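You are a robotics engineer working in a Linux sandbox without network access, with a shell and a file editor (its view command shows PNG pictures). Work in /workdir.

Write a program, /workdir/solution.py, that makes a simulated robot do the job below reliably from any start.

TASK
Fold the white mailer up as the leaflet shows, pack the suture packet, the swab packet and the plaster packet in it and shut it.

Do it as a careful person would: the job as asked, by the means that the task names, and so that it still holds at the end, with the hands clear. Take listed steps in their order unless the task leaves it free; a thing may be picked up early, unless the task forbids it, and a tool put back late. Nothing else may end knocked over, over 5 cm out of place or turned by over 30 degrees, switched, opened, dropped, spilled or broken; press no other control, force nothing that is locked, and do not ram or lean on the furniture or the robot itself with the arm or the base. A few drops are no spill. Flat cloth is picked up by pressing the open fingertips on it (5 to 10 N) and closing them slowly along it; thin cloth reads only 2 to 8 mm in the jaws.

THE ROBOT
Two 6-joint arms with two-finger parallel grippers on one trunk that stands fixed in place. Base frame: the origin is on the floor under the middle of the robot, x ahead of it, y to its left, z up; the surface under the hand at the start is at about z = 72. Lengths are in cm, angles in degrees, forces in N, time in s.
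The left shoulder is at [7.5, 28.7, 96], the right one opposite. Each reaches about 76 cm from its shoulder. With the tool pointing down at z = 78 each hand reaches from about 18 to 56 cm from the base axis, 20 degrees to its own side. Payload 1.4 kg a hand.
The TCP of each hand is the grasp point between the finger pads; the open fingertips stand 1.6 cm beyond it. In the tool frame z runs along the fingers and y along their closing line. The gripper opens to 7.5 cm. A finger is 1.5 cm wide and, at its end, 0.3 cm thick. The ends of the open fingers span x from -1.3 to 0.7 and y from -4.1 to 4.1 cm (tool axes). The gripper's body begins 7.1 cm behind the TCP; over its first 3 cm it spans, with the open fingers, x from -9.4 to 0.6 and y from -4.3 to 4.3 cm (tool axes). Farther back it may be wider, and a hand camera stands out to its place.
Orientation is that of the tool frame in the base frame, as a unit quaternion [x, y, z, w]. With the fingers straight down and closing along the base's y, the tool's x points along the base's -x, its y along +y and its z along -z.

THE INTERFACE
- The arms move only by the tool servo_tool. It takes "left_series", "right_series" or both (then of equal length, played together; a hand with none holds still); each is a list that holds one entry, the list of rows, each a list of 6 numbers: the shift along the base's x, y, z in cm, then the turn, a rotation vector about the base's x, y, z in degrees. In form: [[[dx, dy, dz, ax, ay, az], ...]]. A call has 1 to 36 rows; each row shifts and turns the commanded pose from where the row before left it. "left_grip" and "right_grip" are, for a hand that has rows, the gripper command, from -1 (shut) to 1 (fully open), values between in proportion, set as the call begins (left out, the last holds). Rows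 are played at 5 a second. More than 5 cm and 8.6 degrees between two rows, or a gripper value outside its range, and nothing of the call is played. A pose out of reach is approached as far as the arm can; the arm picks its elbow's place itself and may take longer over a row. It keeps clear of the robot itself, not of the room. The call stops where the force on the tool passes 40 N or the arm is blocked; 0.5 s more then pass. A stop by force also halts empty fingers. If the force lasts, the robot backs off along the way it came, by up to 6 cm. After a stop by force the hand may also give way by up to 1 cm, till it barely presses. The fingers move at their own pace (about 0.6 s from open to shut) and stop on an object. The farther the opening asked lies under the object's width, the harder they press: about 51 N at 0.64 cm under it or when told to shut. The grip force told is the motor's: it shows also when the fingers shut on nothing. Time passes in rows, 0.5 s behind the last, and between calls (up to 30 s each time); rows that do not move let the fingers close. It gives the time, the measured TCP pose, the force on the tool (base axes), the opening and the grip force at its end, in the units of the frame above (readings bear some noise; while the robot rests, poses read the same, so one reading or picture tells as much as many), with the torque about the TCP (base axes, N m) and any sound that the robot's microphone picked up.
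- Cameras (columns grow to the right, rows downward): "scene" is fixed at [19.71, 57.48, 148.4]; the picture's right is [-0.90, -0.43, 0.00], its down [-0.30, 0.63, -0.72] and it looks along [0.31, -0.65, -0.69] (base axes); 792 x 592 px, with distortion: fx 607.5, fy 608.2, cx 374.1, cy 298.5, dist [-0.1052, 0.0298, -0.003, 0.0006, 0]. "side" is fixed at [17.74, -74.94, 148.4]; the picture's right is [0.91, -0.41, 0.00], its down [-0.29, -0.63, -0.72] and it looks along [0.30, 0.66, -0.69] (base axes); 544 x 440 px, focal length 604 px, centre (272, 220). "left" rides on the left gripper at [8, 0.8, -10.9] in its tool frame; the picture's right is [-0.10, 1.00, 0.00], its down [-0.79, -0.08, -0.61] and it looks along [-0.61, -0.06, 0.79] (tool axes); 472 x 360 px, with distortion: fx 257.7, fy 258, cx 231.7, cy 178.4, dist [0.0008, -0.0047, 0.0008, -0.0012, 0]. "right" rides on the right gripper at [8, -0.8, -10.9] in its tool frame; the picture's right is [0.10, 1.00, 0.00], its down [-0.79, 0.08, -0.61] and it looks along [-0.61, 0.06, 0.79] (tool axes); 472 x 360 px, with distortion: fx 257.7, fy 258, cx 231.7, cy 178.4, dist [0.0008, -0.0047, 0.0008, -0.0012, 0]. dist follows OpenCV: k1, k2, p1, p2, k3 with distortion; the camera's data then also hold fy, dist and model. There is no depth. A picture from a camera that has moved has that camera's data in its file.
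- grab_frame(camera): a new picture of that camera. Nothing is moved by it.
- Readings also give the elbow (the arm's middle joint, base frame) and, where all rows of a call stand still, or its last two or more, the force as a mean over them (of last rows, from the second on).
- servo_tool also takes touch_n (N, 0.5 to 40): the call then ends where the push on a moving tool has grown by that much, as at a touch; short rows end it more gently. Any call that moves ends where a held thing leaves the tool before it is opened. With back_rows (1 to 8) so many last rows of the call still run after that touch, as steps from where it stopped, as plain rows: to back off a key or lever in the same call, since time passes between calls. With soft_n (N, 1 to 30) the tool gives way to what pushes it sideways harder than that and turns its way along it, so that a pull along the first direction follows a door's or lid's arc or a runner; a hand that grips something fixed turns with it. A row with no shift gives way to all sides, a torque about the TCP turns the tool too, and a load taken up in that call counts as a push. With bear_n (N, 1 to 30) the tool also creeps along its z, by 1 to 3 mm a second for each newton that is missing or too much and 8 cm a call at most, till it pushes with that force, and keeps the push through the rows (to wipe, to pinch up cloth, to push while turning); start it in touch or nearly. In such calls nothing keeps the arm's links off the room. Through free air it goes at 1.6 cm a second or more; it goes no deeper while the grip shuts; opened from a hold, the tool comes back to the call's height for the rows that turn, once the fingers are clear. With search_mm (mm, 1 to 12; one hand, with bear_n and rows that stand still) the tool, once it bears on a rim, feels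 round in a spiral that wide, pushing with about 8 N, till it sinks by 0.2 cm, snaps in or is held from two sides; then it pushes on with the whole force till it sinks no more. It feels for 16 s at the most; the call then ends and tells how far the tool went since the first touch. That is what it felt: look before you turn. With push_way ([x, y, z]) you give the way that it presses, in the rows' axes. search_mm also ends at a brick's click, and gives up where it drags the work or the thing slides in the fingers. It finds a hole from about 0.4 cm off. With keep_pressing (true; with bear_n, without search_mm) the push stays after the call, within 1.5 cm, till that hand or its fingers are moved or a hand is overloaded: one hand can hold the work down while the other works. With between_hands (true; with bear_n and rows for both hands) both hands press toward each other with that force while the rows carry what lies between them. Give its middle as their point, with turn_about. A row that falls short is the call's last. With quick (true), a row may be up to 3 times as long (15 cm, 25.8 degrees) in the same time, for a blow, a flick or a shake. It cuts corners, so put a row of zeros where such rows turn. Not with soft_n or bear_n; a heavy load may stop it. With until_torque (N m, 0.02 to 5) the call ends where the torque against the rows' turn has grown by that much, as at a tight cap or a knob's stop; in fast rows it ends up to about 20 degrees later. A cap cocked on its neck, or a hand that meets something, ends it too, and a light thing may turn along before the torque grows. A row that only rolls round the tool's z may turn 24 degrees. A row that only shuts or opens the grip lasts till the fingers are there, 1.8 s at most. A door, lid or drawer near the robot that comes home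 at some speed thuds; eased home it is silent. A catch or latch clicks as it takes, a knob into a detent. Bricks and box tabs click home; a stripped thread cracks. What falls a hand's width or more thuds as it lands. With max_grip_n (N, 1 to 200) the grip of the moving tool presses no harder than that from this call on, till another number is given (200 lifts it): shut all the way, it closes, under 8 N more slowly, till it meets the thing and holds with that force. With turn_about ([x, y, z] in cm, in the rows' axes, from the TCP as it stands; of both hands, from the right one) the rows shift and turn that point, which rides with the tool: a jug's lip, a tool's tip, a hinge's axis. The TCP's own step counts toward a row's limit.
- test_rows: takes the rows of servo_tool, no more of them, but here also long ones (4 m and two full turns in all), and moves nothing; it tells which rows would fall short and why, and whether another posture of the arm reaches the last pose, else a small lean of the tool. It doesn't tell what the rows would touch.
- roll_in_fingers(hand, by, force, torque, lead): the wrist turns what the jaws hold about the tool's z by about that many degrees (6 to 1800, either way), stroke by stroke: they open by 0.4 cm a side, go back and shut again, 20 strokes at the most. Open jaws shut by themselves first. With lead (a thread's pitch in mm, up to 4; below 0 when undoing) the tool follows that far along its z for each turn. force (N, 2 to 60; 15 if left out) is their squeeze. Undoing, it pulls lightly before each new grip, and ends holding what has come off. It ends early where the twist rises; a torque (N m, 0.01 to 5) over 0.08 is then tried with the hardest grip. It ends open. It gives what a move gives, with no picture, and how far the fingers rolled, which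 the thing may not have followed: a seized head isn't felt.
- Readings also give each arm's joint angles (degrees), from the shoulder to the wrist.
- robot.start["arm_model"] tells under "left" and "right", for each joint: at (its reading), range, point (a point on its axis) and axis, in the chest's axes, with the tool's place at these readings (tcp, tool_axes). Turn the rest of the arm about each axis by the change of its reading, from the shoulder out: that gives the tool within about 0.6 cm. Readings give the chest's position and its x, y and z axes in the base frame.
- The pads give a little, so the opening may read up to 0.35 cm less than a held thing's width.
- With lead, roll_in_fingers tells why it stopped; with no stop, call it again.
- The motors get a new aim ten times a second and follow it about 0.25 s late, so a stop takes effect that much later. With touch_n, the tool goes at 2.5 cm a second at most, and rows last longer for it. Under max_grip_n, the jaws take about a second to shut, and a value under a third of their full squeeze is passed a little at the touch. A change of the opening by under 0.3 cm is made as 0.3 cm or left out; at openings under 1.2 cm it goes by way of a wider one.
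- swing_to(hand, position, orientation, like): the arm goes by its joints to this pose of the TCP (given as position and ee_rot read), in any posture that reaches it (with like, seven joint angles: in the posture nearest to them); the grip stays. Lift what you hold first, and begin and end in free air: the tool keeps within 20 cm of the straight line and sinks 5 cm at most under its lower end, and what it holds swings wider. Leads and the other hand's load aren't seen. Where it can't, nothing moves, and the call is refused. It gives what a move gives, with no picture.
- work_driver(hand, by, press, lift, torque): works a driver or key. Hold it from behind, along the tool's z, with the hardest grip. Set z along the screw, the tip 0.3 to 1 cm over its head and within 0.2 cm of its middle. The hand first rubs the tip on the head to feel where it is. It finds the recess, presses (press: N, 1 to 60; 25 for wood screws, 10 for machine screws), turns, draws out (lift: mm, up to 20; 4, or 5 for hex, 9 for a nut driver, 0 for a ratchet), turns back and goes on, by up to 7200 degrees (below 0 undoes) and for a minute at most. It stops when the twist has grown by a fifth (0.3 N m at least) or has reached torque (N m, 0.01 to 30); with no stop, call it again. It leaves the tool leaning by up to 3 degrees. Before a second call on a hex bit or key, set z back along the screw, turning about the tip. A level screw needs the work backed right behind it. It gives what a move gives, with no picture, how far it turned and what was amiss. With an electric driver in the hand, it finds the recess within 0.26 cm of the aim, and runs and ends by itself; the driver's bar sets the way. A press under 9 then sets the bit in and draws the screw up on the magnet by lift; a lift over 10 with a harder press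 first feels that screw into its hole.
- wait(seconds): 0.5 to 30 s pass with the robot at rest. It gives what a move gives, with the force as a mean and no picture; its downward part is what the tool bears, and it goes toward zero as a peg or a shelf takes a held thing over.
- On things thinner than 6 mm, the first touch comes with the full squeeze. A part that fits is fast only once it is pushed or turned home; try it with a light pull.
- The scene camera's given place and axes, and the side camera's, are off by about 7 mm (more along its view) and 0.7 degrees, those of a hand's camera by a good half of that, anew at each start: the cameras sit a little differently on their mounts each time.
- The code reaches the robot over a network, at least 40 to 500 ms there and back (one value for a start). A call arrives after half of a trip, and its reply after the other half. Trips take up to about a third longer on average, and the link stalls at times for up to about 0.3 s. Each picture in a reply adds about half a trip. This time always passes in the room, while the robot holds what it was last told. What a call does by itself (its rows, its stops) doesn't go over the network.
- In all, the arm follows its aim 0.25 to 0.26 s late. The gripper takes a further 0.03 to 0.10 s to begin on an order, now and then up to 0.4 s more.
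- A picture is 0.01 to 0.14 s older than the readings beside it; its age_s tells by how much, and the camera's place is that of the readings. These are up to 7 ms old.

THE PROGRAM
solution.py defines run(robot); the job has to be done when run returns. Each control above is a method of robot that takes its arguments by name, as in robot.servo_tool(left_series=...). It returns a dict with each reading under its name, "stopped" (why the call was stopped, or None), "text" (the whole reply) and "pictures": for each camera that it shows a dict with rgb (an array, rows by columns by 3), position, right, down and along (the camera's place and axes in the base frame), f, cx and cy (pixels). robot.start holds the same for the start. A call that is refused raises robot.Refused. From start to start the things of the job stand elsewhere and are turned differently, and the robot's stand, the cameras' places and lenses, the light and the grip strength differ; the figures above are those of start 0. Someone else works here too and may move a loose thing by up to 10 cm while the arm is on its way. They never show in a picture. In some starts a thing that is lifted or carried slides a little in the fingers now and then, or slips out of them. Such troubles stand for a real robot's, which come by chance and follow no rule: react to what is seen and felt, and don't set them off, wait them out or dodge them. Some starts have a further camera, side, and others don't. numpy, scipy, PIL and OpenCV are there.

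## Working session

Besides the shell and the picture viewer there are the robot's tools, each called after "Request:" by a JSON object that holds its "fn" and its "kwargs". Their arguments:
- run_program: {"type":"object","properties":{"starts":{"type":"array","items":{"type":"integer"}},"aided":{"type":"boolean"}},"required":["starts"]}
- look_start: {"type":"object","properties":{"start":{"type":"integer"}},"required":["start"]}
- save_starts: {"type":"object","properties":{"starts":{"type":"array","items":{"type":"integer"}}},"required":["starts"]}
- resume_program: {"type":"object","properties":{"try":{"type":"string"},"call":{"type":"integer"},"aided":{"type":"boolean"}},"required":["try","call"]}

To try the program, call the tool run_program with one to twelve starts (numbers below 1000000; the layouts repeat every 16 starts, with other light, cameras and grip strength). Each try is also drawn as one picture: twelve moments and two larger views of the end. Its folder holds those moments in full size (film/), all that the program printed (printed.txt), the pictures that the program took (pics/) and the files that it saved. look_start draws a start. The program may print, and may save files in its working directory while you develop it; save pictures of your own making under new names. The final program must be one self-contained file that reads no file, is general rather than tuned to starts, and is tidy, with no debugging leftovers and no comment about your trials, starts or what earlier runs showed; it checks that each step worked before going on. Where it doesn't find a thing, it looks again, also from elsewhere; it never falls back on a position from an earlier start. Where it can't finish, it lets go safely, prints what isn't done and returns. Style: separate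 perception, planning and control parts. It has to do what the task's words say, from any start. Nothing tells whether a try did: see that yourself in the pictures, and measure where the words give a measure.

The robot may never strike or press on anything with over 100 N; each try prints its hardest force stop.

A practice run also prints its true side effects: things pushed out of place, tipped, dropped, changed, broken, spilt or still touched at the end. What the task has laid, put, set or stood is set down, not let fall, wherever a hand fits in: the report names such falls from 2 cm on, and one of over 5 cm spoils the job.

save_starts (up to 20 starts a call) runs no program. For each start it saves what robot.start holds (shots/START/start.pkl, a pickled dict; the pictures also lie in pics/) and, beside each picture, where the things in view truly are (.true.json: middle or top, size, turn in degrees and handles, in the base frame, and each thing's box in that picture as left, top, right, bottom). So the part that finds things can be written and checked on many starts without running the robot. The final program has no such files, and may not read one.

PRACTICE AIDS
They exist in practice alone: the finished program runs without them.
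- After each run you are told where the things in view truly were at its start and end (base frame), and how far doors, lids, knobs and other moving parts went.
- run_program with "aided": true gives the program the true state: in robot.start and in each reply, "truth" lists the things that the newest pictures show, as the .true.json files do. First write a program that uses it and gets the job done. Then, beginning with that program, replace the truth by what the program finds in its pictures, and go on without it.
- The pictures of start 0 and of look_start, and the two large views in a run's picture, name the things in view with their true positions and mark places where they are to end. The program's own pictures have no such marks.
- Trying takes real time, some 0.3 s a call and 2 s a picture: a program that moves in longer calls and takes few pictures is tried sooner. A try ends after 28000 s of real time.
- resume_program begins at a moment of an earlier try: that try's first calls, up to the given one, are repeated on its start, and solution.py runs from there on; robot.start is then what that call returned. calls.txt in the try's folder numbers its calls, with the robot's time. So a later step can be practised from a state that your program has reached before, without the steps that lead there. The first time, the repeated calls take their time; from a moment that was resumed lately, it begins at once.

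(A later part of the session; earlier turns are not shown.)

```bash
cd /workdir; cat src/60_job.py
```

```text
# ======================================================================================
# The job
# ======================================================================================

class Job:
    def __init__(self, robot):
        self.crew = Crew(robot)
        self.mailer, self.pins = None, {}

    def place(self, side):
        return Place(self.mailer, side)

    def pinch_fold(self, side, crease, camera, way, length, now, tilt=48, pitch=(0, 0), most_inset=2.0, bite=19):
        """Straddles a flap, one finger on the card inside its crease and one behind its edge, and rolls it up."""
        crew, at, hand = self.crew, self.place(side), self.crew.hands[side]
        inward = way * about_z(camera)[:, 1]
        inset = np.clip(OPEN - 0.45 - length * cosd(now) - CARD * sind(now), 0, most_inset)
        root, flat = np.array([*crease, CARD]) + inset * inward, now < 5

        def pressing(share, opening, force=24, pace=STEADY, dip=0):
            turn = posture(camera, np.interp(share, (0, 1), pitch), way * (share * tilt - dip))
            return at(root, turn, pace, force * DOWN, fingertip(turn, way, opening))

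        first = pressing(0, OPEN, 0, SLOW, dip=4 if flat else -1)
        crew.swing(raised(first, 8), openings={side: OPEN})
        crew.approach(raised(first, 1.5))
        crew.follow(first, replace(first, push=24 * DOWN))
        root[:2] = at.local(hand.point(first.at))[:2]
        crew.follow(pressing(0, OPEN - 0.6, pace=0.1, dip=4 if flat else -1), openings={side: 0}, max_grip_n=bite if flat else 9, rest=3)
        if now < 20:
            crew.follow(pressing(0.5, hand.opening - 0.3), pressing(1, hand.opening - 0.8, 16))
        else:
            for share in (0.17, 0.33, 0.5, 0.67, 0.83, 1, 1, 1, 1, 1):
                narrower = max(hand.opening - 0.9, 0)
                crew.follow(pressing(share, max(hand.opening - 0.5, 0), 24 - 8 * share), openings={side: narrower}, max_grip_n=12)
        held = hand.squeeze > 3
        for share, force in ((0.9, 5), (0.7, 2), (0.4, 0)):
            wider = min(hand.opening + 2, OPEN)
            crew.follow(pressing(share, wider, force, 2), openings={side: wider}, max_grip_n=200)
            root += 0.3 * inward
        crew.follow(raised(pressing(0.2, OPEN, 0), 1.5), raised(pressing(0.1, OPEN, 0, 2), 9), openings={side: OPEN})
        return held

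    def stand_by(self, *sides):
        self.crew.swing(*(standby(self.place(side)) for side in sides), openings=dict.fromkeys(sides, OPEN))

    def pin(self, side, point, turn, force=20, opening=0):
        """Holds the mailer down with the fingertips."""
        crew, at = self.crew, self.place(side)
        goal = at(point, turn, SLOW, at=lowest(turn))
        crew.swing(raised(goal, 12), openings={side: opening})
        crew.approach(replace(raised(goal, 1.5), pace=STEADY))
        crew.follow(goal, replace(goal, push=force * DOWN))
        self.pins[side] = point, turn, goal.at, force

    def unpin(self, side):
        _, turn, corner, _ = self.pins.pop(side)
        at = self.place(side)
        goal = at(at.local(self.crew.hands[side].point(corner)), turn, SLOW, at=corner)
        self.crew.follow(goal, raised(goal, 1.5), replace(raised(goal, 12), pace=FAST))
        self.stand_by(side)

    def push_along(self, there, back):
        side = there[0].side
        self.crew.swing(there[0], openings={side: 0})
        self.crew.follow(*there, rest=4)
        self.crew.follow(*back)
        self.stand_by(side)

    def drag(self, side, goal):
        """Slides the mailer to a goal (x, y, yaw) with the hand that pins it."""
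        point, turn, corner, force = self.pins[side]
        start = np.array([self.mailer.x, self.mailer.y, self.mailer.yaw])
        way, poses = [], start + np.outer(steps(0, 1, 0.1), goal - start)
        for before, after in zip(poses, poses[1:]):
            first, at = (Place(Mailer(*pose), side) for pose in (before, after))
            step = point - at.local(first(point, turn).point)
            way.append(at(point, turn, 0.8, 8 * DOWN + 3 * step / (np.linalg.norm(step) + 0.05), corner))
        self.crew.follow(*way, at(point, turn, push=3 * DOWN, at=corner))
        self.mailer = replace(self.mailer, x=goal[0], y=goal[1], yaw=goal[2])

    def calibrate(self, side):
        crew, views = self.crew, []
        at = Place(Mailer(np.clip(self.mailer.x, 37, 44), np.clip(self.mailer.y, -9, 9), 0), side)
        for point, turn in (((0, 14, 10), posture(180, 10)), ((0, 12, 10), posture(180, 10, 35)),
                            ((-6, 8, 10), posture(90, 25, -30)), ((-4, 8, 10), posture(150, 25, -25)),
                            ((10, 13, 11), posture(180, 10, -50)), ((6, 10, 10), posture(90, 30, 35)),
                            ((0, 16, 10), posture(90, 35))):
            crew.swing(at(point, turn), openings={side: OPEN})
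            views.append(crew.look(side))
        crew.swing(parked(side))
        return calibrate_arm(crew.hands[side].arm, views, self.mailer)

    def hold_upright(self, side, force=10):
        """Presses the edges of the open fingers on both ears and draws them together, which squares both walls."""
        crew, at, hand = self.crew, self.place(side), self.crew.hands[side]
        aims = np.full(2, 90.0)
        first, opening = on_ears(at, aims, 0)
        crew.swing(at((-4, 19, 16), posture(180, 10, -30)), at((-2, 14, 11), EDGES_DOWN), openings={side: opening})
        crew.approach(replace(raised(first, 1.2), pace=STEADY))
        crew.follow(first, replace(first, push=0.7 * force * DOWN))
        higher = np.clip(hand.point(EDGE)[2] - first.point[2], -0.5, 0.5)
        for share in (0.33, 0.67, 1, 1, 1, 1):
            goal, opening = on_ears(at, aims, share)
            crew.follow(replace(raised(goal, higher), push=force * DOWN), openings={side: opening}, max_grip_n=15)
            if share == 1:
                self.survey(side)
                short = 88 - np.array([self.mailer.folds["front wall"], self.mailer.folds["back wall"]])
                if np.abs(short).max() < 2.5:
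                    return True
                aims += np.clip(short, -6, 6)
        return False

    def let_go_of_ears(self, side):
        at, hand = self.place(side), self.crew.hands[side]
        goal = at(at.local(hand.point(EDGE)), EDGES_DOWN, SLOW, at=EDGE)
        self.crew.follow(goal, replace(raised(goal, 3), pace=STEADY), at((-2, 14, 11), EDGES_DOWN, 2))
        self.crew.swing(at((-4, 19, 16), posture(180, 10, -30)))
        self.stand_by(side)

    def lift_side_wall(self, side, pitch=28, u=-1.5):
        """Takes the inner wall by its faces and lifts it, which raises the outer wall."""
        crew, at = self.crew, self.place(side)
        outer, top, inner = (part(side, name) for name in ("outer wall", "wall top", "inner wall"))
        now, bent = self.mailer.folds[outer], self.mailer.folds[top] + self.mailer.folds[inner]

        def at_wall(rise, bend, lever, gap=0.0, opening=0.0, pace=STEADY):
            turn = posture(180, pitch, max(rise + bend, 35) - 90)
            point = at.behind(inner, (u, 16.3 + lever), gap, {outer: rise, top: 0, inner: bend})
            return at(np.maximum(point, [-np.inf, -np.inf, 0.9]), turn, pace, at=fingertip(turn, -1, opening))

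        bend = max(bent, 35 - now)
        first = at_wall(now, bent, 8.5, 1.5, 3.2)
        crew.swing(raised(first, 6), openings={side: 3.2})
        crew.approach(raised(first, 1.5))
        crew.follow(first, at_wall(now, bent, 5.2, 1.2, 3.2), at_wall(now, bend, 4.5, 0, 3.2), at_wall(now, bend, 2.5, 0, 3.2))
        crew.follow(at_wall(now + 12, bend, 2.5, opening=0.3), openings={side: 0}, max_grip_n=12, rest=3)
        held = crew.hands[side].opening > 0.1
        most = np.clip(105 - bent, 50, 72)
        crew.follow(*(at_wall(rise, np.interp(rise, (15, most), (bend, max(bent, 20))), 2.5, opening=0.3)
                      for rise in steps(min(now + 20, most), most, 10)))
        crew.follow(at_wall(40, max(bent, 15), 3.5, 0.5, 4), openings={side: 4}, max_grip_n=200)
        crew.follow(at_wall(40, max(bent, 15), 9, 1.5, 4, 2))
        return held

    def side_wall(self, side, pitch=28, u=-1.5):
        crew, at, hand = self.crew, self.place(side), self.crew.hands[side]
        outer, top, inner = (part(side, name) for name in ("outer wall", "wall top", "inner wall"))
        now, bent = self.mailer.folds[outer], self.mailer.folds[top] + self.mailer.folds[inner]

        def pushing(rise, bend, lever, gap, lean, opening=0):
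            turn = posture(180, pitch, -lean)
            point = at.behind(inner, (u, 16.3 + lever), gap, {outer: rise, top: bend / 3, inner: 2 * bend / 3})
            return at(np.maximum(point, [-np.inf, -np.inf, 0.9]), turn, at=fingertip(turn, 1, opening))

        def astride(v, z, force=0):
            return at((u, v, z), posture(180, pitch), 0.7, force * DOWN)

        crew.swing(pushing(now, bent, 9, 3.5, 45), openings={side: 0})
        crew.follow(replace(pushing(now, bent, 1, 2, 45), pace=2), pushing(max(now + 8, 65), bent, 1, 0.3, 42))
        crew.follow(pushing(68, bent, 1, 0.3, 36, 3.5), openings={side: 3.5})
        crew.follow(pushing(75, bent, 1, 0.3, 30, 7), openings={side: 7})
        crew.follow(pushing(90, bent, 1, 0.1, 28, 7), pushing(90, bent + 15, 3, 0.1, 25, 7),
                    pushing(90, max(bent + 15, 60), 4.3, 0.1, 22, 7),
                    pushing(90, max(bent + 15, 78), 4.5, 0.1, 18, 7), pushing(90, max(bent + 15, 95), 4.5, 0, 12, 7))
        crew.follow(pushing(88, 118, 4.5, 0, 6, 5.8), openings={side: 5.8})
        crew.follow(astride(7.5, 3.2), openings={side: 5}, max_grip_n=12)
        crew.follow(astride(7.8, 2), openings={side: 4.2})
        crew.follow(astride(8.3, 1.3), openings={side: 3.2})
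        crew.follow(astride(8.7, 1.3), openings={side: 2}, max_grip_n=30)
        for _ in range(4):
            crew.follow(astride(9, 1.4), openings={side: 0}, max_grip_n=45, rest=4)
            if hand.opening < 1.15:
                break
            crew.follow(astride(9, 1.4, 10), astride(9, 1.7))
        closed = hand.opening < 1.15
        crew.grip(side, 0, 10, rest=2)
        crew.follow(astride(9, 1.2, 24), rest=2)
        crew.follow(astride(9, 1.4))
        for opening, v in ((3.5, 8.7), (5.5, 8.5), (OPEN, 8.5)):
            crew.follow(astride(v, 2.8), openings={side: opening}, max_grip_n=200)
        crew.follow(astride(8.5, 7), astride(9, 11), replace(astride(14, 14), pace=FAST))
        self.stand_by(side)
        return closed

    def slide(self, side, goal):
        """Takes the standing front wall between the fingers and slides the mailer to a goal (x, y, yaw)."""
        crew, at = self.crew, self.place(side)
        point = at.behind("front wall", (-9.6, 3), -CARD / 2, {})
        turn = posture(90, 15, 90 - self.mailer.folds["front wall"])
        crew.swing(at(point + [0, 3, 9], turn), openings={side: 5})
        crew.approach(at(point + [0, 0, 4], turn, 2), at(point, turn))
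        crew.grip(side, 0, 25)
        start = np.array([self.mailer.x, self.mailer.y, self.mailer.yaw])
        crew.follow(*(Place(Mailer(*start + share * (goal - start)), side)(point, turn) for share in steps(0, 1, 0.2)))
        self.mailer = replace(self.mailer, x=goal[0], y=goal[1], yaw=goal[2])
        crew.grip(side, 5, rest=2)
        crew.follow(self.place(side)(point + [0, 0, 4], turn), self.place(side)(point + [0, 3, 9], turn, FAST))

    def take_packet(self, side, packet, yaw, pitch):
        """Takes a packet across its width, with the hand's camera toward the end that `yaw` turns v to."""
        crew = self.crew
        goal = Place(Mailer(packet.x, packet.y, yaw), side)((0, 0.5, 1.2), posture(90, pitch), at=PADS)
        crew.swing(raised(goal, 9), openings={side: OPEN})
        crew.approach(raised(goal, 3))
        crew.follow(goal)
        crew.grip(side, 0, 10)
        crew.follow(raised(goal, 3), replace(raised(goal, 9), pace=2))
        return abs(crew.hands[side].opening - packet.width) < 0.8

    def put_in(self, side, packet, level):
        crew, at = self.crew, self.place(side)
        turn = posture(90, 13, 14)
        goal = at((1.2, 0.5, 2.2 + level * 1.6), turn, at=PADS)
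        above = at((-1, 0.5, 11), turn, at=PADS)
        crew.swing(at((-3, 20, 12), turn, at=PADS))
        crew.approach(replace(above, pace=2))
        crew.follow(goal)
        crew.grip(side, packet.width + 0.8, 10, rest=2)
        crew.follow(above, at((-3, 16, 14), turn, FAST, at=PADS))

    def on_tuck_flap(self, side, fold, lid=None, gap=0.0, push=(0, 0, 0), pace=STEADY):
        """Waypoint of fingers that hold the tuck flap from above, if it and the lid were folded so."""
        at, folds = self.place(side), self.mailer.folds
        lid = folds["lid"] if lid is None else lid
        point = at.behind("tuck flap", (23.3 + gap, 2), -CARD / 2, {"tuck flap": fold, "lid": lid})
        return at(point, posture(90, 15, folds["back wall"] + lid + fold - 90), pace, push)

    def hold_lid(self, side):
        crew, now = self.crew, self.mailer.folds["tuck flap"]
        above = self.on_tuck_flap(side, now, gap=6.5)
        crew.swing(self.place(side)((0, 16, 26), posture(90, 15)), above, openings={side: 5})
        crew.approach(above)
        crew.follow(self.on_tuck_flap(side, now))
        crew.grip(side, 0, 40)
        crew.follow(self.on_tuck_flap(side, now, push=8 * DOWN))
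        return crew.hands[side].opening > 0.1

    def let_go_of_lid(self, side, fold, lid=None):
        crew = self.crew
        crew.follow(self.on_tuck_flap(side, fold, lid))
        crew.grip(side, 4, rest=2)
        crew.follow(self.on_tuck_flap(side, fold, lid, 8.5, pace=2))
        crew.swing(self.place(side)((-3, 16, 24), posture(90, 15)))
        self.stand_by(side)

    def bend_tuck_flap(self, side):
        """With the tuck flap in the fingers: folds it, then eases the lid's stiff crease by leaning the lid forward."""
        now, lid = self.mailer.folds["tuck flap"], self.mailer.folds["lid"]
        self.crew.follow(*(self.on_tuck_flap(side, fold, np.interp(fold, (40, 120), (lid, -28)), push=np.interp(fold, (30, 60), (8, 2)) * DOWN)
                           for fold in [*steps(now, 120, 10), 90, 65]))
        self.crew.follow(*(self.on_tuck_flap(side, 58 - 0.6 * fold, max(fold, lid), push=(-onward, 0, -4))
                           for fold, onward in ((0, 0), (10, 3), (20, 3), (30, 2), (38, 1))))
        self.let_go_of_lid(side, 56, max(16, lid))

    def pin_side_wall(self, side, force=16):
        """Holds the box down with one fingertip on top of a side wall; the other one finds the wall's outer face."""
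        crew, at, turn = self.crew, self.place(side), posture(180, 28, -50)
        goal = at((1, 8.85, HEIGHT + CARD), turn, SLOW, at=fingertip(turn, 1, 1.2))
        crew.swing(replace(goal, point=goal.point + at.axes @ [0, 6, 5]), openings={side: 1.2})
        crew.approach(replace(goal, point=goal.point + at.axes @ [0, 1.2, 0.5], pace=STEADY))
        crew.follow(goal, replace(goal, push=(at.axes @ [0, -1, -force])))

    def let_go_of_side_wall(self, side):
        at, hand = self.place(side), self.crew.hands[side]
        goal = Waypoint(side, hand.point(), hand.pose()[1], np.zeros(3), TIP, SLOW)
        self.crew.follow(goal, *(replace(goal, point=goal.point + at.axes @ shift, pace=pace)
                                 for shift, pace in (([0, 0.8, 0.1], SLOW), ([0, 2.5, 0.6], STEADY), ([0, 7, 5], FAST))),
                         openings={side: 2})
        self.stand_by(side)

    def shut_lid(self, side, v=-1.5, radius=9.55):
        """One finger keeps the tuck flap bent just enough to pass the front wall while the other brings the lid down."""
        crew, at, hand = self.crew, self.place(side), self.crew.hands[side]
        back = self.mailer.folds["back wall"] - 90
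        now, bent = back + self.mailer.folds["lid"], self.mailer.folds["tuck flap"]
        hinge = at.behind("lid", (11.72, v), -CARD / 2, {})

        def polar(which):
            u, _, z = at.local(hand.point(fingertip(hand.pose()[1], which, hand.opening) * [1, side, 1])) - hinge
            return np.hypot(u, z), np.degrees(np.arctan2(-u, z))

        def pressing(lid, lean, opening, gap=0.0, force=3):
            turn = posture(90, 15, lean)
            point = at.behind("lid", (17.5, v), gap, {"lid": lid - back})
            return at(point, turn, 0.6, force * DOWN, fingertip(turn, -1, opening))

        turn, widest = posture(90, 15), 5.8
        over = [at(at.behind("tuck flap", (26.4, v), 0, {"tuck flap": fold, "lid": now - back + 0.15 * (fold - bent)}),
                   turn, 0.6, rotation([0, -30, 0]) @ [0, 0, -2], fingertip(turn, 1, widest)) for fold in steps(bent, 108, 12)]
        first = replace(over[0], push=np.zeros(3))
        crew.swing(replace(first, point=first.point + at.axes @ [0, 12, 2.5]), openings={side: widest})
        crew.approach(replace(raised(first, 2), pace=2))
        crew.follow(first, *over[1:])
        inward, onward = 2.3, 1.5
        for angles in ((52, 60, 68, 75, 81, 85, 85), (75, 70, 70, 81, 85, 85)):
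            for angle in angles:
                turn, about_hinge = posture(90, 15, np.clip(angle - 66, 0, 14)), rotation([0, -angle, 0])
                opening = max(hand.opening - 0.4, 4.4)
                crew.follow(at(hinge + about_hinge @ [0, 0, radius], turn, 0.7, about_hinge @ [-onward, 0, -inward],
                               fingertip(turn, 1, opening)), openings={side: opening})
                distance, reached = polar(1)
                inward = np.clip(inward + 1.2 * (distance - radius) - 0.15, -1, 4.5)
                onward = np.clip(onward + 0.3 * (angle - reached), 0, 7)
            if polar(-1)[1] > 61:
                break
            radius, inward, onward = radius - 0.5, inward + 0.5, 1.5
        else:
            raise Trouble("the lid does not come down")
        crew.follow(pressing(71, 14, 5.4, force=6), openings={side: 5.4})
        crew.follow(pressing(74, 3, 6, force=6), pressing(78, 0, 7, force=6), openings={side: 7})
        self.let_go_of_side_wall(-side)
        crew.follow(pressing(90, 0, 7), pressing(90, 0, 7, force=12), rest=3)
        crew.follow(pressing(90, 0, 7), pressing(90, 0, 7, 2, 0), replace(pressing(90, 0, 7, 10, 0), pace=2))
        self.stand_by(side)
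```

```bash
cd /workdir; cat dev/hooks.py dev/e1.py dev/e5.py dev/e6.py build.py dev/vw.py dev/load.py dev/st.sh dev/lg.sh; ls runs tmp | head -150
```

```text
# ---------------------------------------------------------------- development hooks
import sys,os,inspect,copy; sys.path.insert(0,'/workdir/dev')
import ck
np.set_printoptions(precision=1,suppress=True,linewidth=200)
def short(n): return n.replace('white mailer ','').replace('right ','R').replace('left ','L').replace(' wall','').replace('wall ','').replace('front ear','fe').replace('back ear','be').replace('lid wing','wing').replace(' flap','').replace('outer','out').replace('inner','in')
_rtj=Hand.command_for
def _spy_rtj(self,q,at=TIP,push=np.zeros(3)): self.at=at; return _rtj(self,q,at,push)
Hand.command_for=_spy_rtj
_look=Crew.look
def _spy_look(self,camera):
    v=_look(self,camera); s=self.robot
    if isinstance(s,Spy):
        w=copy.copy(v); w.rgb=cv2.imencode('.png',np.ascontiguousarray(v.rgb))[1]; w.grey=w.blocked=None
        ck.dump((s.n,camera,w,s.true_mailer() if s.truth else None,s.job.mailer,{k:t for k,t in s.truth.items() if 'packet' in k}),s.views,globals())
    return v
Crew.look=_spy_look
class Spy:
    def __init__(s,robot):
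        s.robot=robot; s.Refused=robot.Refused; s.start=robot.start; s.n=0; s.log=open('log.txt','w'); s.views=open('views.pkl','wb'); s.truth={}; s.shown={}; s.job=None
        s.resumed=robot.start.get('t',1)>0; s.note(s.start)
        if s.resumed:
            run,n=open('/workdir/dev/resume.txt').read().split(); s.n=int(n)
            s.old,s.truth,s.start,s.extra=ck.load(open(f'/workdir/runs/{run}/ck_{n}.pkl','rb'),globals(),s)
    def mark(s,label='',extra=None):
        ck.dump((s.job,s.truth,dict(s.start,pictures={}),extra),open(f'ck_{s.n}.pkl','wb'),globals(),s); s.say(s.n,'MARK',label)
    def note(s,r):
        for t in r.get('truth') or []: s.truth[t['name']]=t
    def true_mailer(s):
        m=s.truth['white mailer']; f=dict(s.job.mailer.folds) if s.job.mailer else dict.fromkeys(CREASES,0.)
        f.update({n:s.truth['white mailer '+n]['now'] for n in CREASES if 'white mailer '+n in s.truth})
        return Mailer(*m['centre'][:2],wrapped(m['yaw']+90),f)
    def say(s,*a): print(*a,file=s.log,flush=True)
    def __getattr__(s,name):
        def call(**a):
            s.n+=1; r=getattr(s.robot,name)(**a); s.note(r); who=[f.function for f in inspect.stack(0)[1:7] if f.function not in('play','take','<listcomp>','run','_spy_look')][:2]; txt=''
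            if 'white mailer' in s.truth:
                m=s.true_mailer(); ch={n:v for n,v in m.folds.items() if abs(v-s.shown.get(n,0))>2}; s.shown.update(ch); tilt=s.truth['white mailer']['tilt']
                txt=f"box {m.x:.1f} {m.y:.1f} {m.yaw:.0f}{' T%d'%tilt if tilt>1 else ''} | "+' '.join(f'{short(n)}={v:.0f}' for n,v in ch.items())
            else: m=s.job.mailer
            for side,h in s.job.crew.hands.items():
                if h.name+'_series' in a and m:
                    h.read(r); P=Place(m,side)
                    at=getattr(h,'at',TIP); at=at if abs(at[1])<.01 else np.array([at[0],np.sign(at[1])*h.opening/2,at[2]])
                    txt+=f" | {h.name[0]} {P.local(h.point(at))} F{np.round(P.axes.T@-h.force).astype(int)} op{h.opening:.1f}"+(f" g{h.squeeze:.0f}" if h.squeeze>1 and h.opening>.05 else '')
            s.say(f"{s.n} t{r.get('t',0):.0f} {'<'.join(who)}",txt,*[f'{k}:{v}' for k,v in r.items() if not k.startswith(('left_','right_','chest','left joints','right joints','stopped in')) and k not in('text','t','truth','pictures','taken') and v]); return r
        return call
def dev_job(robot):
    spy=Spy(robot); job=spy.job=Job(spy)
    if spy.resumed:
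        crew=job.crew; job.__dict__.update(spy.old.__dict__); crew.__dict__.update(job.crew.__dict__); job.crew=crew
    return spy,job
def run(robot):
    spy,job=dev_job(robot); crew=job.crew; P=job.place
    def locate(*sides):
        if sides: job.stand_by(*sides)
        for side in sides: crew.look(side)
        job.mailer=spy.true_mailer(); return job.mailer.folds
    def push(side,way,*a): job.push_along(*way(P(side),*a)); locate(side)
    SP=(0,18,.3),posture(90,38),22,7.5; FP=(-1,3.6,.3),posture(90,30,8),15
    try:
        locate(); crew.swing(parked(1),parked(-1))
        for side in(1,-1): spy.say('cal',job.calibrate(side),crew.hands[side].arm.errors)
        job.pin(1,(0,0,.3),posture(180),10,7.5); job.drag(1,np.array([36,0,0.])); job.unpin(1); F=locate(1,-1)
        for side in(1,-1):
            for k in range(3):
                now=F[part(side,'inner wall')]+F[part(side,'wall top')]
                if now>15: break
                job.pinch_fold(side,(0,16.3),180,1,6.2,now,48,(5,10),most_inset=.6,bite=12); F=locate(side)
        for k in range(5):
            now=F['front wall']
            if now>42: break
            job.pinch_fold(1,(-5.4,5.5),90,-1,6.3,now,48,(0,20)); F=locate(1)
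        job.pin(-1,*SP); F=locate(); push(1,front_wall_way); F=locate()
        for k in range(4):
            now=F['back wall']
            if now>8: break
            job.pinch_fold(1,(5.4,10.8),90,1,6.0,now,42); F=locate(1)
        push(1,back_wall_way); job.unpin(-1); locate(1,-1)
        job.slide(1,np.array([41,0,0.])); locate(1,-1)
        for side in(1,-1):
            job.pin(-side,*SP); locate(); push(side,front_ear_way); push(side,back_ear_way)
            if side<0: push(side,nudge_way,'front wall'); push(side,nudge_way,'back wall')
            job.unpin(-side); locate(1,-1)
        for side in(1,-1):
            job.pin(-side,*FP); locate(); job.side_wall(side); job.unpin(-side); locate(1,-1)
    except Trouble as e: print('TROUBLE',e)
def run(robot):
    spy,job=dev_job(robot); crew=job.crew; P=job.place
    def locate(*sides):
        if sides: job.stand_by(*sides)
        for side in sides: crew.look(side)
        crew.look('scene')
        job.mailer=spy.true_mailer(); spy.mark(); return job.mailer.folds
    def push(side,way,*a): job.push_along(*way(P(side),*a)); locate(side)
    SP=(0,18,.3),posture(90,38),22,7.5; FP=(-1,3.6,.3),posture(90,30,8),15
    try:
        def survey(_,side): crew.look(side); crew.look(-side); job.mailer=spy.true_mailer()
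        Job.survey=survey
        job.unpin(1); locate(1,-1)
        for k in range(3):
            if job.hold_upright(1): break
            job.let_go_of_ears(1); locate(1)
        spy.say(spy.n,'lift',job.lift_side_wall(-1)); locate(-1)
        ok=job.side_wall(-1); crew.look(-1); crew.look(1); job.let_go_of_ears(1); locate(1,-1)
        if job.mailer.folds['right outer wall']<80: return
        job.pin(-1,*FP); locate(); spy.say(spy.n,'lift',job.lift_side_wall(1)); locate(1); job.side_wall(1); job.unpin(-1); locate(1,-1)
        if job.mailer.folds['left outer wall']<80: return
        for level,(n,L,W) in enumerate((('plaster',8.5,4.2),('suture',9.5,4.8),('swab',7,5.4))):
            t=spy.truth[n+' packet']; side=1 if t['centre'][1]>0 else -1
            for k in range(2):
                t=spy.truth[n+' packet']; p=Packet(n,L,W,*t['centre'][:2],t['yaw']); w=wrapped(p.yaw-90-side*90,180)+side*90
                if k==0: crew.swing(Place(Mailer(p.x,p.y,w),side)((0,0,11),posture(90,13))); crew.look(side)
            spy.say(spy.n,'take',job.take_packet(side,p,w,13)); job.put_in(side,p,level); locate(side); spy.say(spy.n,spy.truth[n+' packet'])
        for side in(1,-1):
            locate(1,-1); job.hold_lid(-side); push(side,wing_way)
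            if side>0: job.let_go_of_lid(-side,0)
        job.bend_tuck_flap(1); locate(1,-1); job.shut_lid(1); locate(1,-1)
    except Trouble as e: print('TROUBLE',e)
def run(robot):
    spy,job=dev_job(robot); crew=job.crew; P=job.place
    def trace(self,*a):
        spy.say('trace',np.round(a,1))
        if 55<a[1]<70: crew.look(-1)
    Job.trace=trace
    def locate(*sides):
        if sides: job.stand_by(*sides)
        for side in sides: crew.look(side)
        job.mailer=spy.true_mailer(); spy.mark(); return job.mailer.folds
    def push(side,way,*a): job.push_along(*way(P(side),*a)); locate(side)
    try:
        for side in(1,-1):
            job.hold_lid(-side); push(side,wing_way)
            if side>0: job.let_go_of_lid(-side,0); locate(1,-1)
        job.pin_side_wall(-1); locate(); crew.look(-1)
        job.bend_tuck_flap(1); locate(1); spy.say(job.mailer.folds['lid'],job.mailer.folds['tuck flap']); job.shut_lid(1); locate(1,-1); crew.wait(20); crew.look(-1); crew.look('scene')
    except Trouble as e: print('TROUBLE',e)
"""python3 build.py [experiment.py]: solution.py from src/ (with the dev hooks and an experiment if given)."""
import glob,sys
s=''.join(open(f).read().rstrip('\n')+'\n\n\n' for f in sorted(glob.glob('/workdir/src/[0-9]*.py'))).rstrip('\n')+'\n'
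if len(sys.argv)>1: s+=open('/workdir/dev/hooks.py').read()+'\n'+open(sys.argv[1]).read()
open('/workdir/solution.py','w').write(s)
"""logged views: vs=views('045_start3') -> list of (call, camera, View, true mailer, job mailer, packets)"""
from load import *
import load,ck
def revive(w):
    rgb=cv2.imdecode(w.rgb,1); v=View(dict(rgb=rgb,f=1,cx=0,cy=0,position=w.position,right=w.axes[0],down=w.axes[1],along=w.axes[2]))
    for k,x in w.__dict__.items():
        if x is not None and k!='rgb': setattr(v,k,x)
    return v
def views(run):
    return [(n,c,revive(w),*r) for n,c,w,*r in ck.load_all(f'/workdir/runs/{run}/views.pkl',load.__dict__)]
"""exec the src parts into one namespace for offline tests"""
import glob,sys
sys.path.insert(0,'/workdir/dev')
for _f in sorted(glob.glob('/workdir/src/[0-9]*.py')): exec(compile(open(_f).read(),_f,'exec'),globals())
np.set_printoptions(precision=2,suppress=True,linewidth=200)
def overlay(view,mailer,span=3,k=2):
    im=cv2.resize(view.rgb[:,:,::-1],None,fx=k,fy=k,interpolation=cv2.INTER_CUBIC); o=Outline(view,mailer); off,f=o.match(span)
    for p,a,b in zip(o.pixels,off,f): cv2.circle(im,tuple(np.int32(((p+.5)*k-.5)*16)),20,(0,200,0) if b and abs(a)<1.3 else (0,0,255),-1,16,4)
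    return im
#!/bin/bash
# st.sh first [last]: only the calls in which the mailer changed, without hand details
/workdir/dev/lg.sh $1 $2 | awk -F'|' '{split($1,a," "); b=a[5]" "a[6]" "a[7]; d=(a[5]-x)^2+(a[6]-y)^2+(a[7]-w)^2/9; f=($2 ~ /=/)?$2:""; s=""; if(match($0,/(heard|stopped|TROUBLE).*/)) s=substr($0,RSTART,90); if(f!=""||d>.8||s!=""){ sub(/<.*/,"",a[3]); printf "%s %s%s%s%s; ",a[1],(a[3]!=p?a[3]" ":""),(d>.8?"["b"]":""),f,s; p=a[3]; if(d>.8){x=a[5];y=a[6];w=a[7]}}} END{print ""}' | sed 's/ \+/ /g; s/ ;/;/g'
#!/bin/bash
# lg.sh first [last] : log of the newest run
d=${RUN:-$(ls -td /workdir/runs/*/ | head -1)}
awk -v a=${1:-0} -v b=${2:-9999} '($1>=a && $1<=b) || $1 !~ /^[0-9]/' $d/log.txt | grep -v "look<\|swing<locate\|swing<calib\|^cal " | sed 's/follow<//; s/ \+/ /g; s/\[ /[/g; s/ \]/]/g; s/| |/|/' | cut -c1-260
runs:
002_start4
003_start10
004_start10
005_start10
006_start10
007_start10
008_start10
009_start10
010_start3
011_start10
012_start10
013_start10
014_start10
015_start10
016_start10
017_start10
018_start10
019_start10
019_start26
019_start3
019_start9
020_start0
020_start26
020_start42
020_start7
020_start8
021_start3
022_start3
023_start3
024_start3
025_start3
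026_start3
027_start3
028_start3
029_start3
030_start3
031_start3
032_start3
033_start3
034_start3
035_start3
036_start3
037_start3
038_start3
039_start3
040_start3
041_start3
042_start3
043_start3
044_start3
045_start3
046_start3
047_start3
048_start3

tmp:
60_job_clamp.py
60_job_ctx7.py
a0.txt
a1.txt
caldata.pkl
calposes.pkl
f1.py
guard_in.pkl
k1.py
leaf.png
log.txt
m.png
m0.png
m1.png
m2.png
m3.png
mkck.py
pk.py
s1.py
s2.py
s3.py
s4.py
s5.py
s6.py
src_ctx4
src_ctx5
src_ctx6
src_ctx7
src_ctx8
t1.py
t2.py
t3.py
t4.py
top.py
v0.py
v1.py
v2.py
v3.py
v4.py
```

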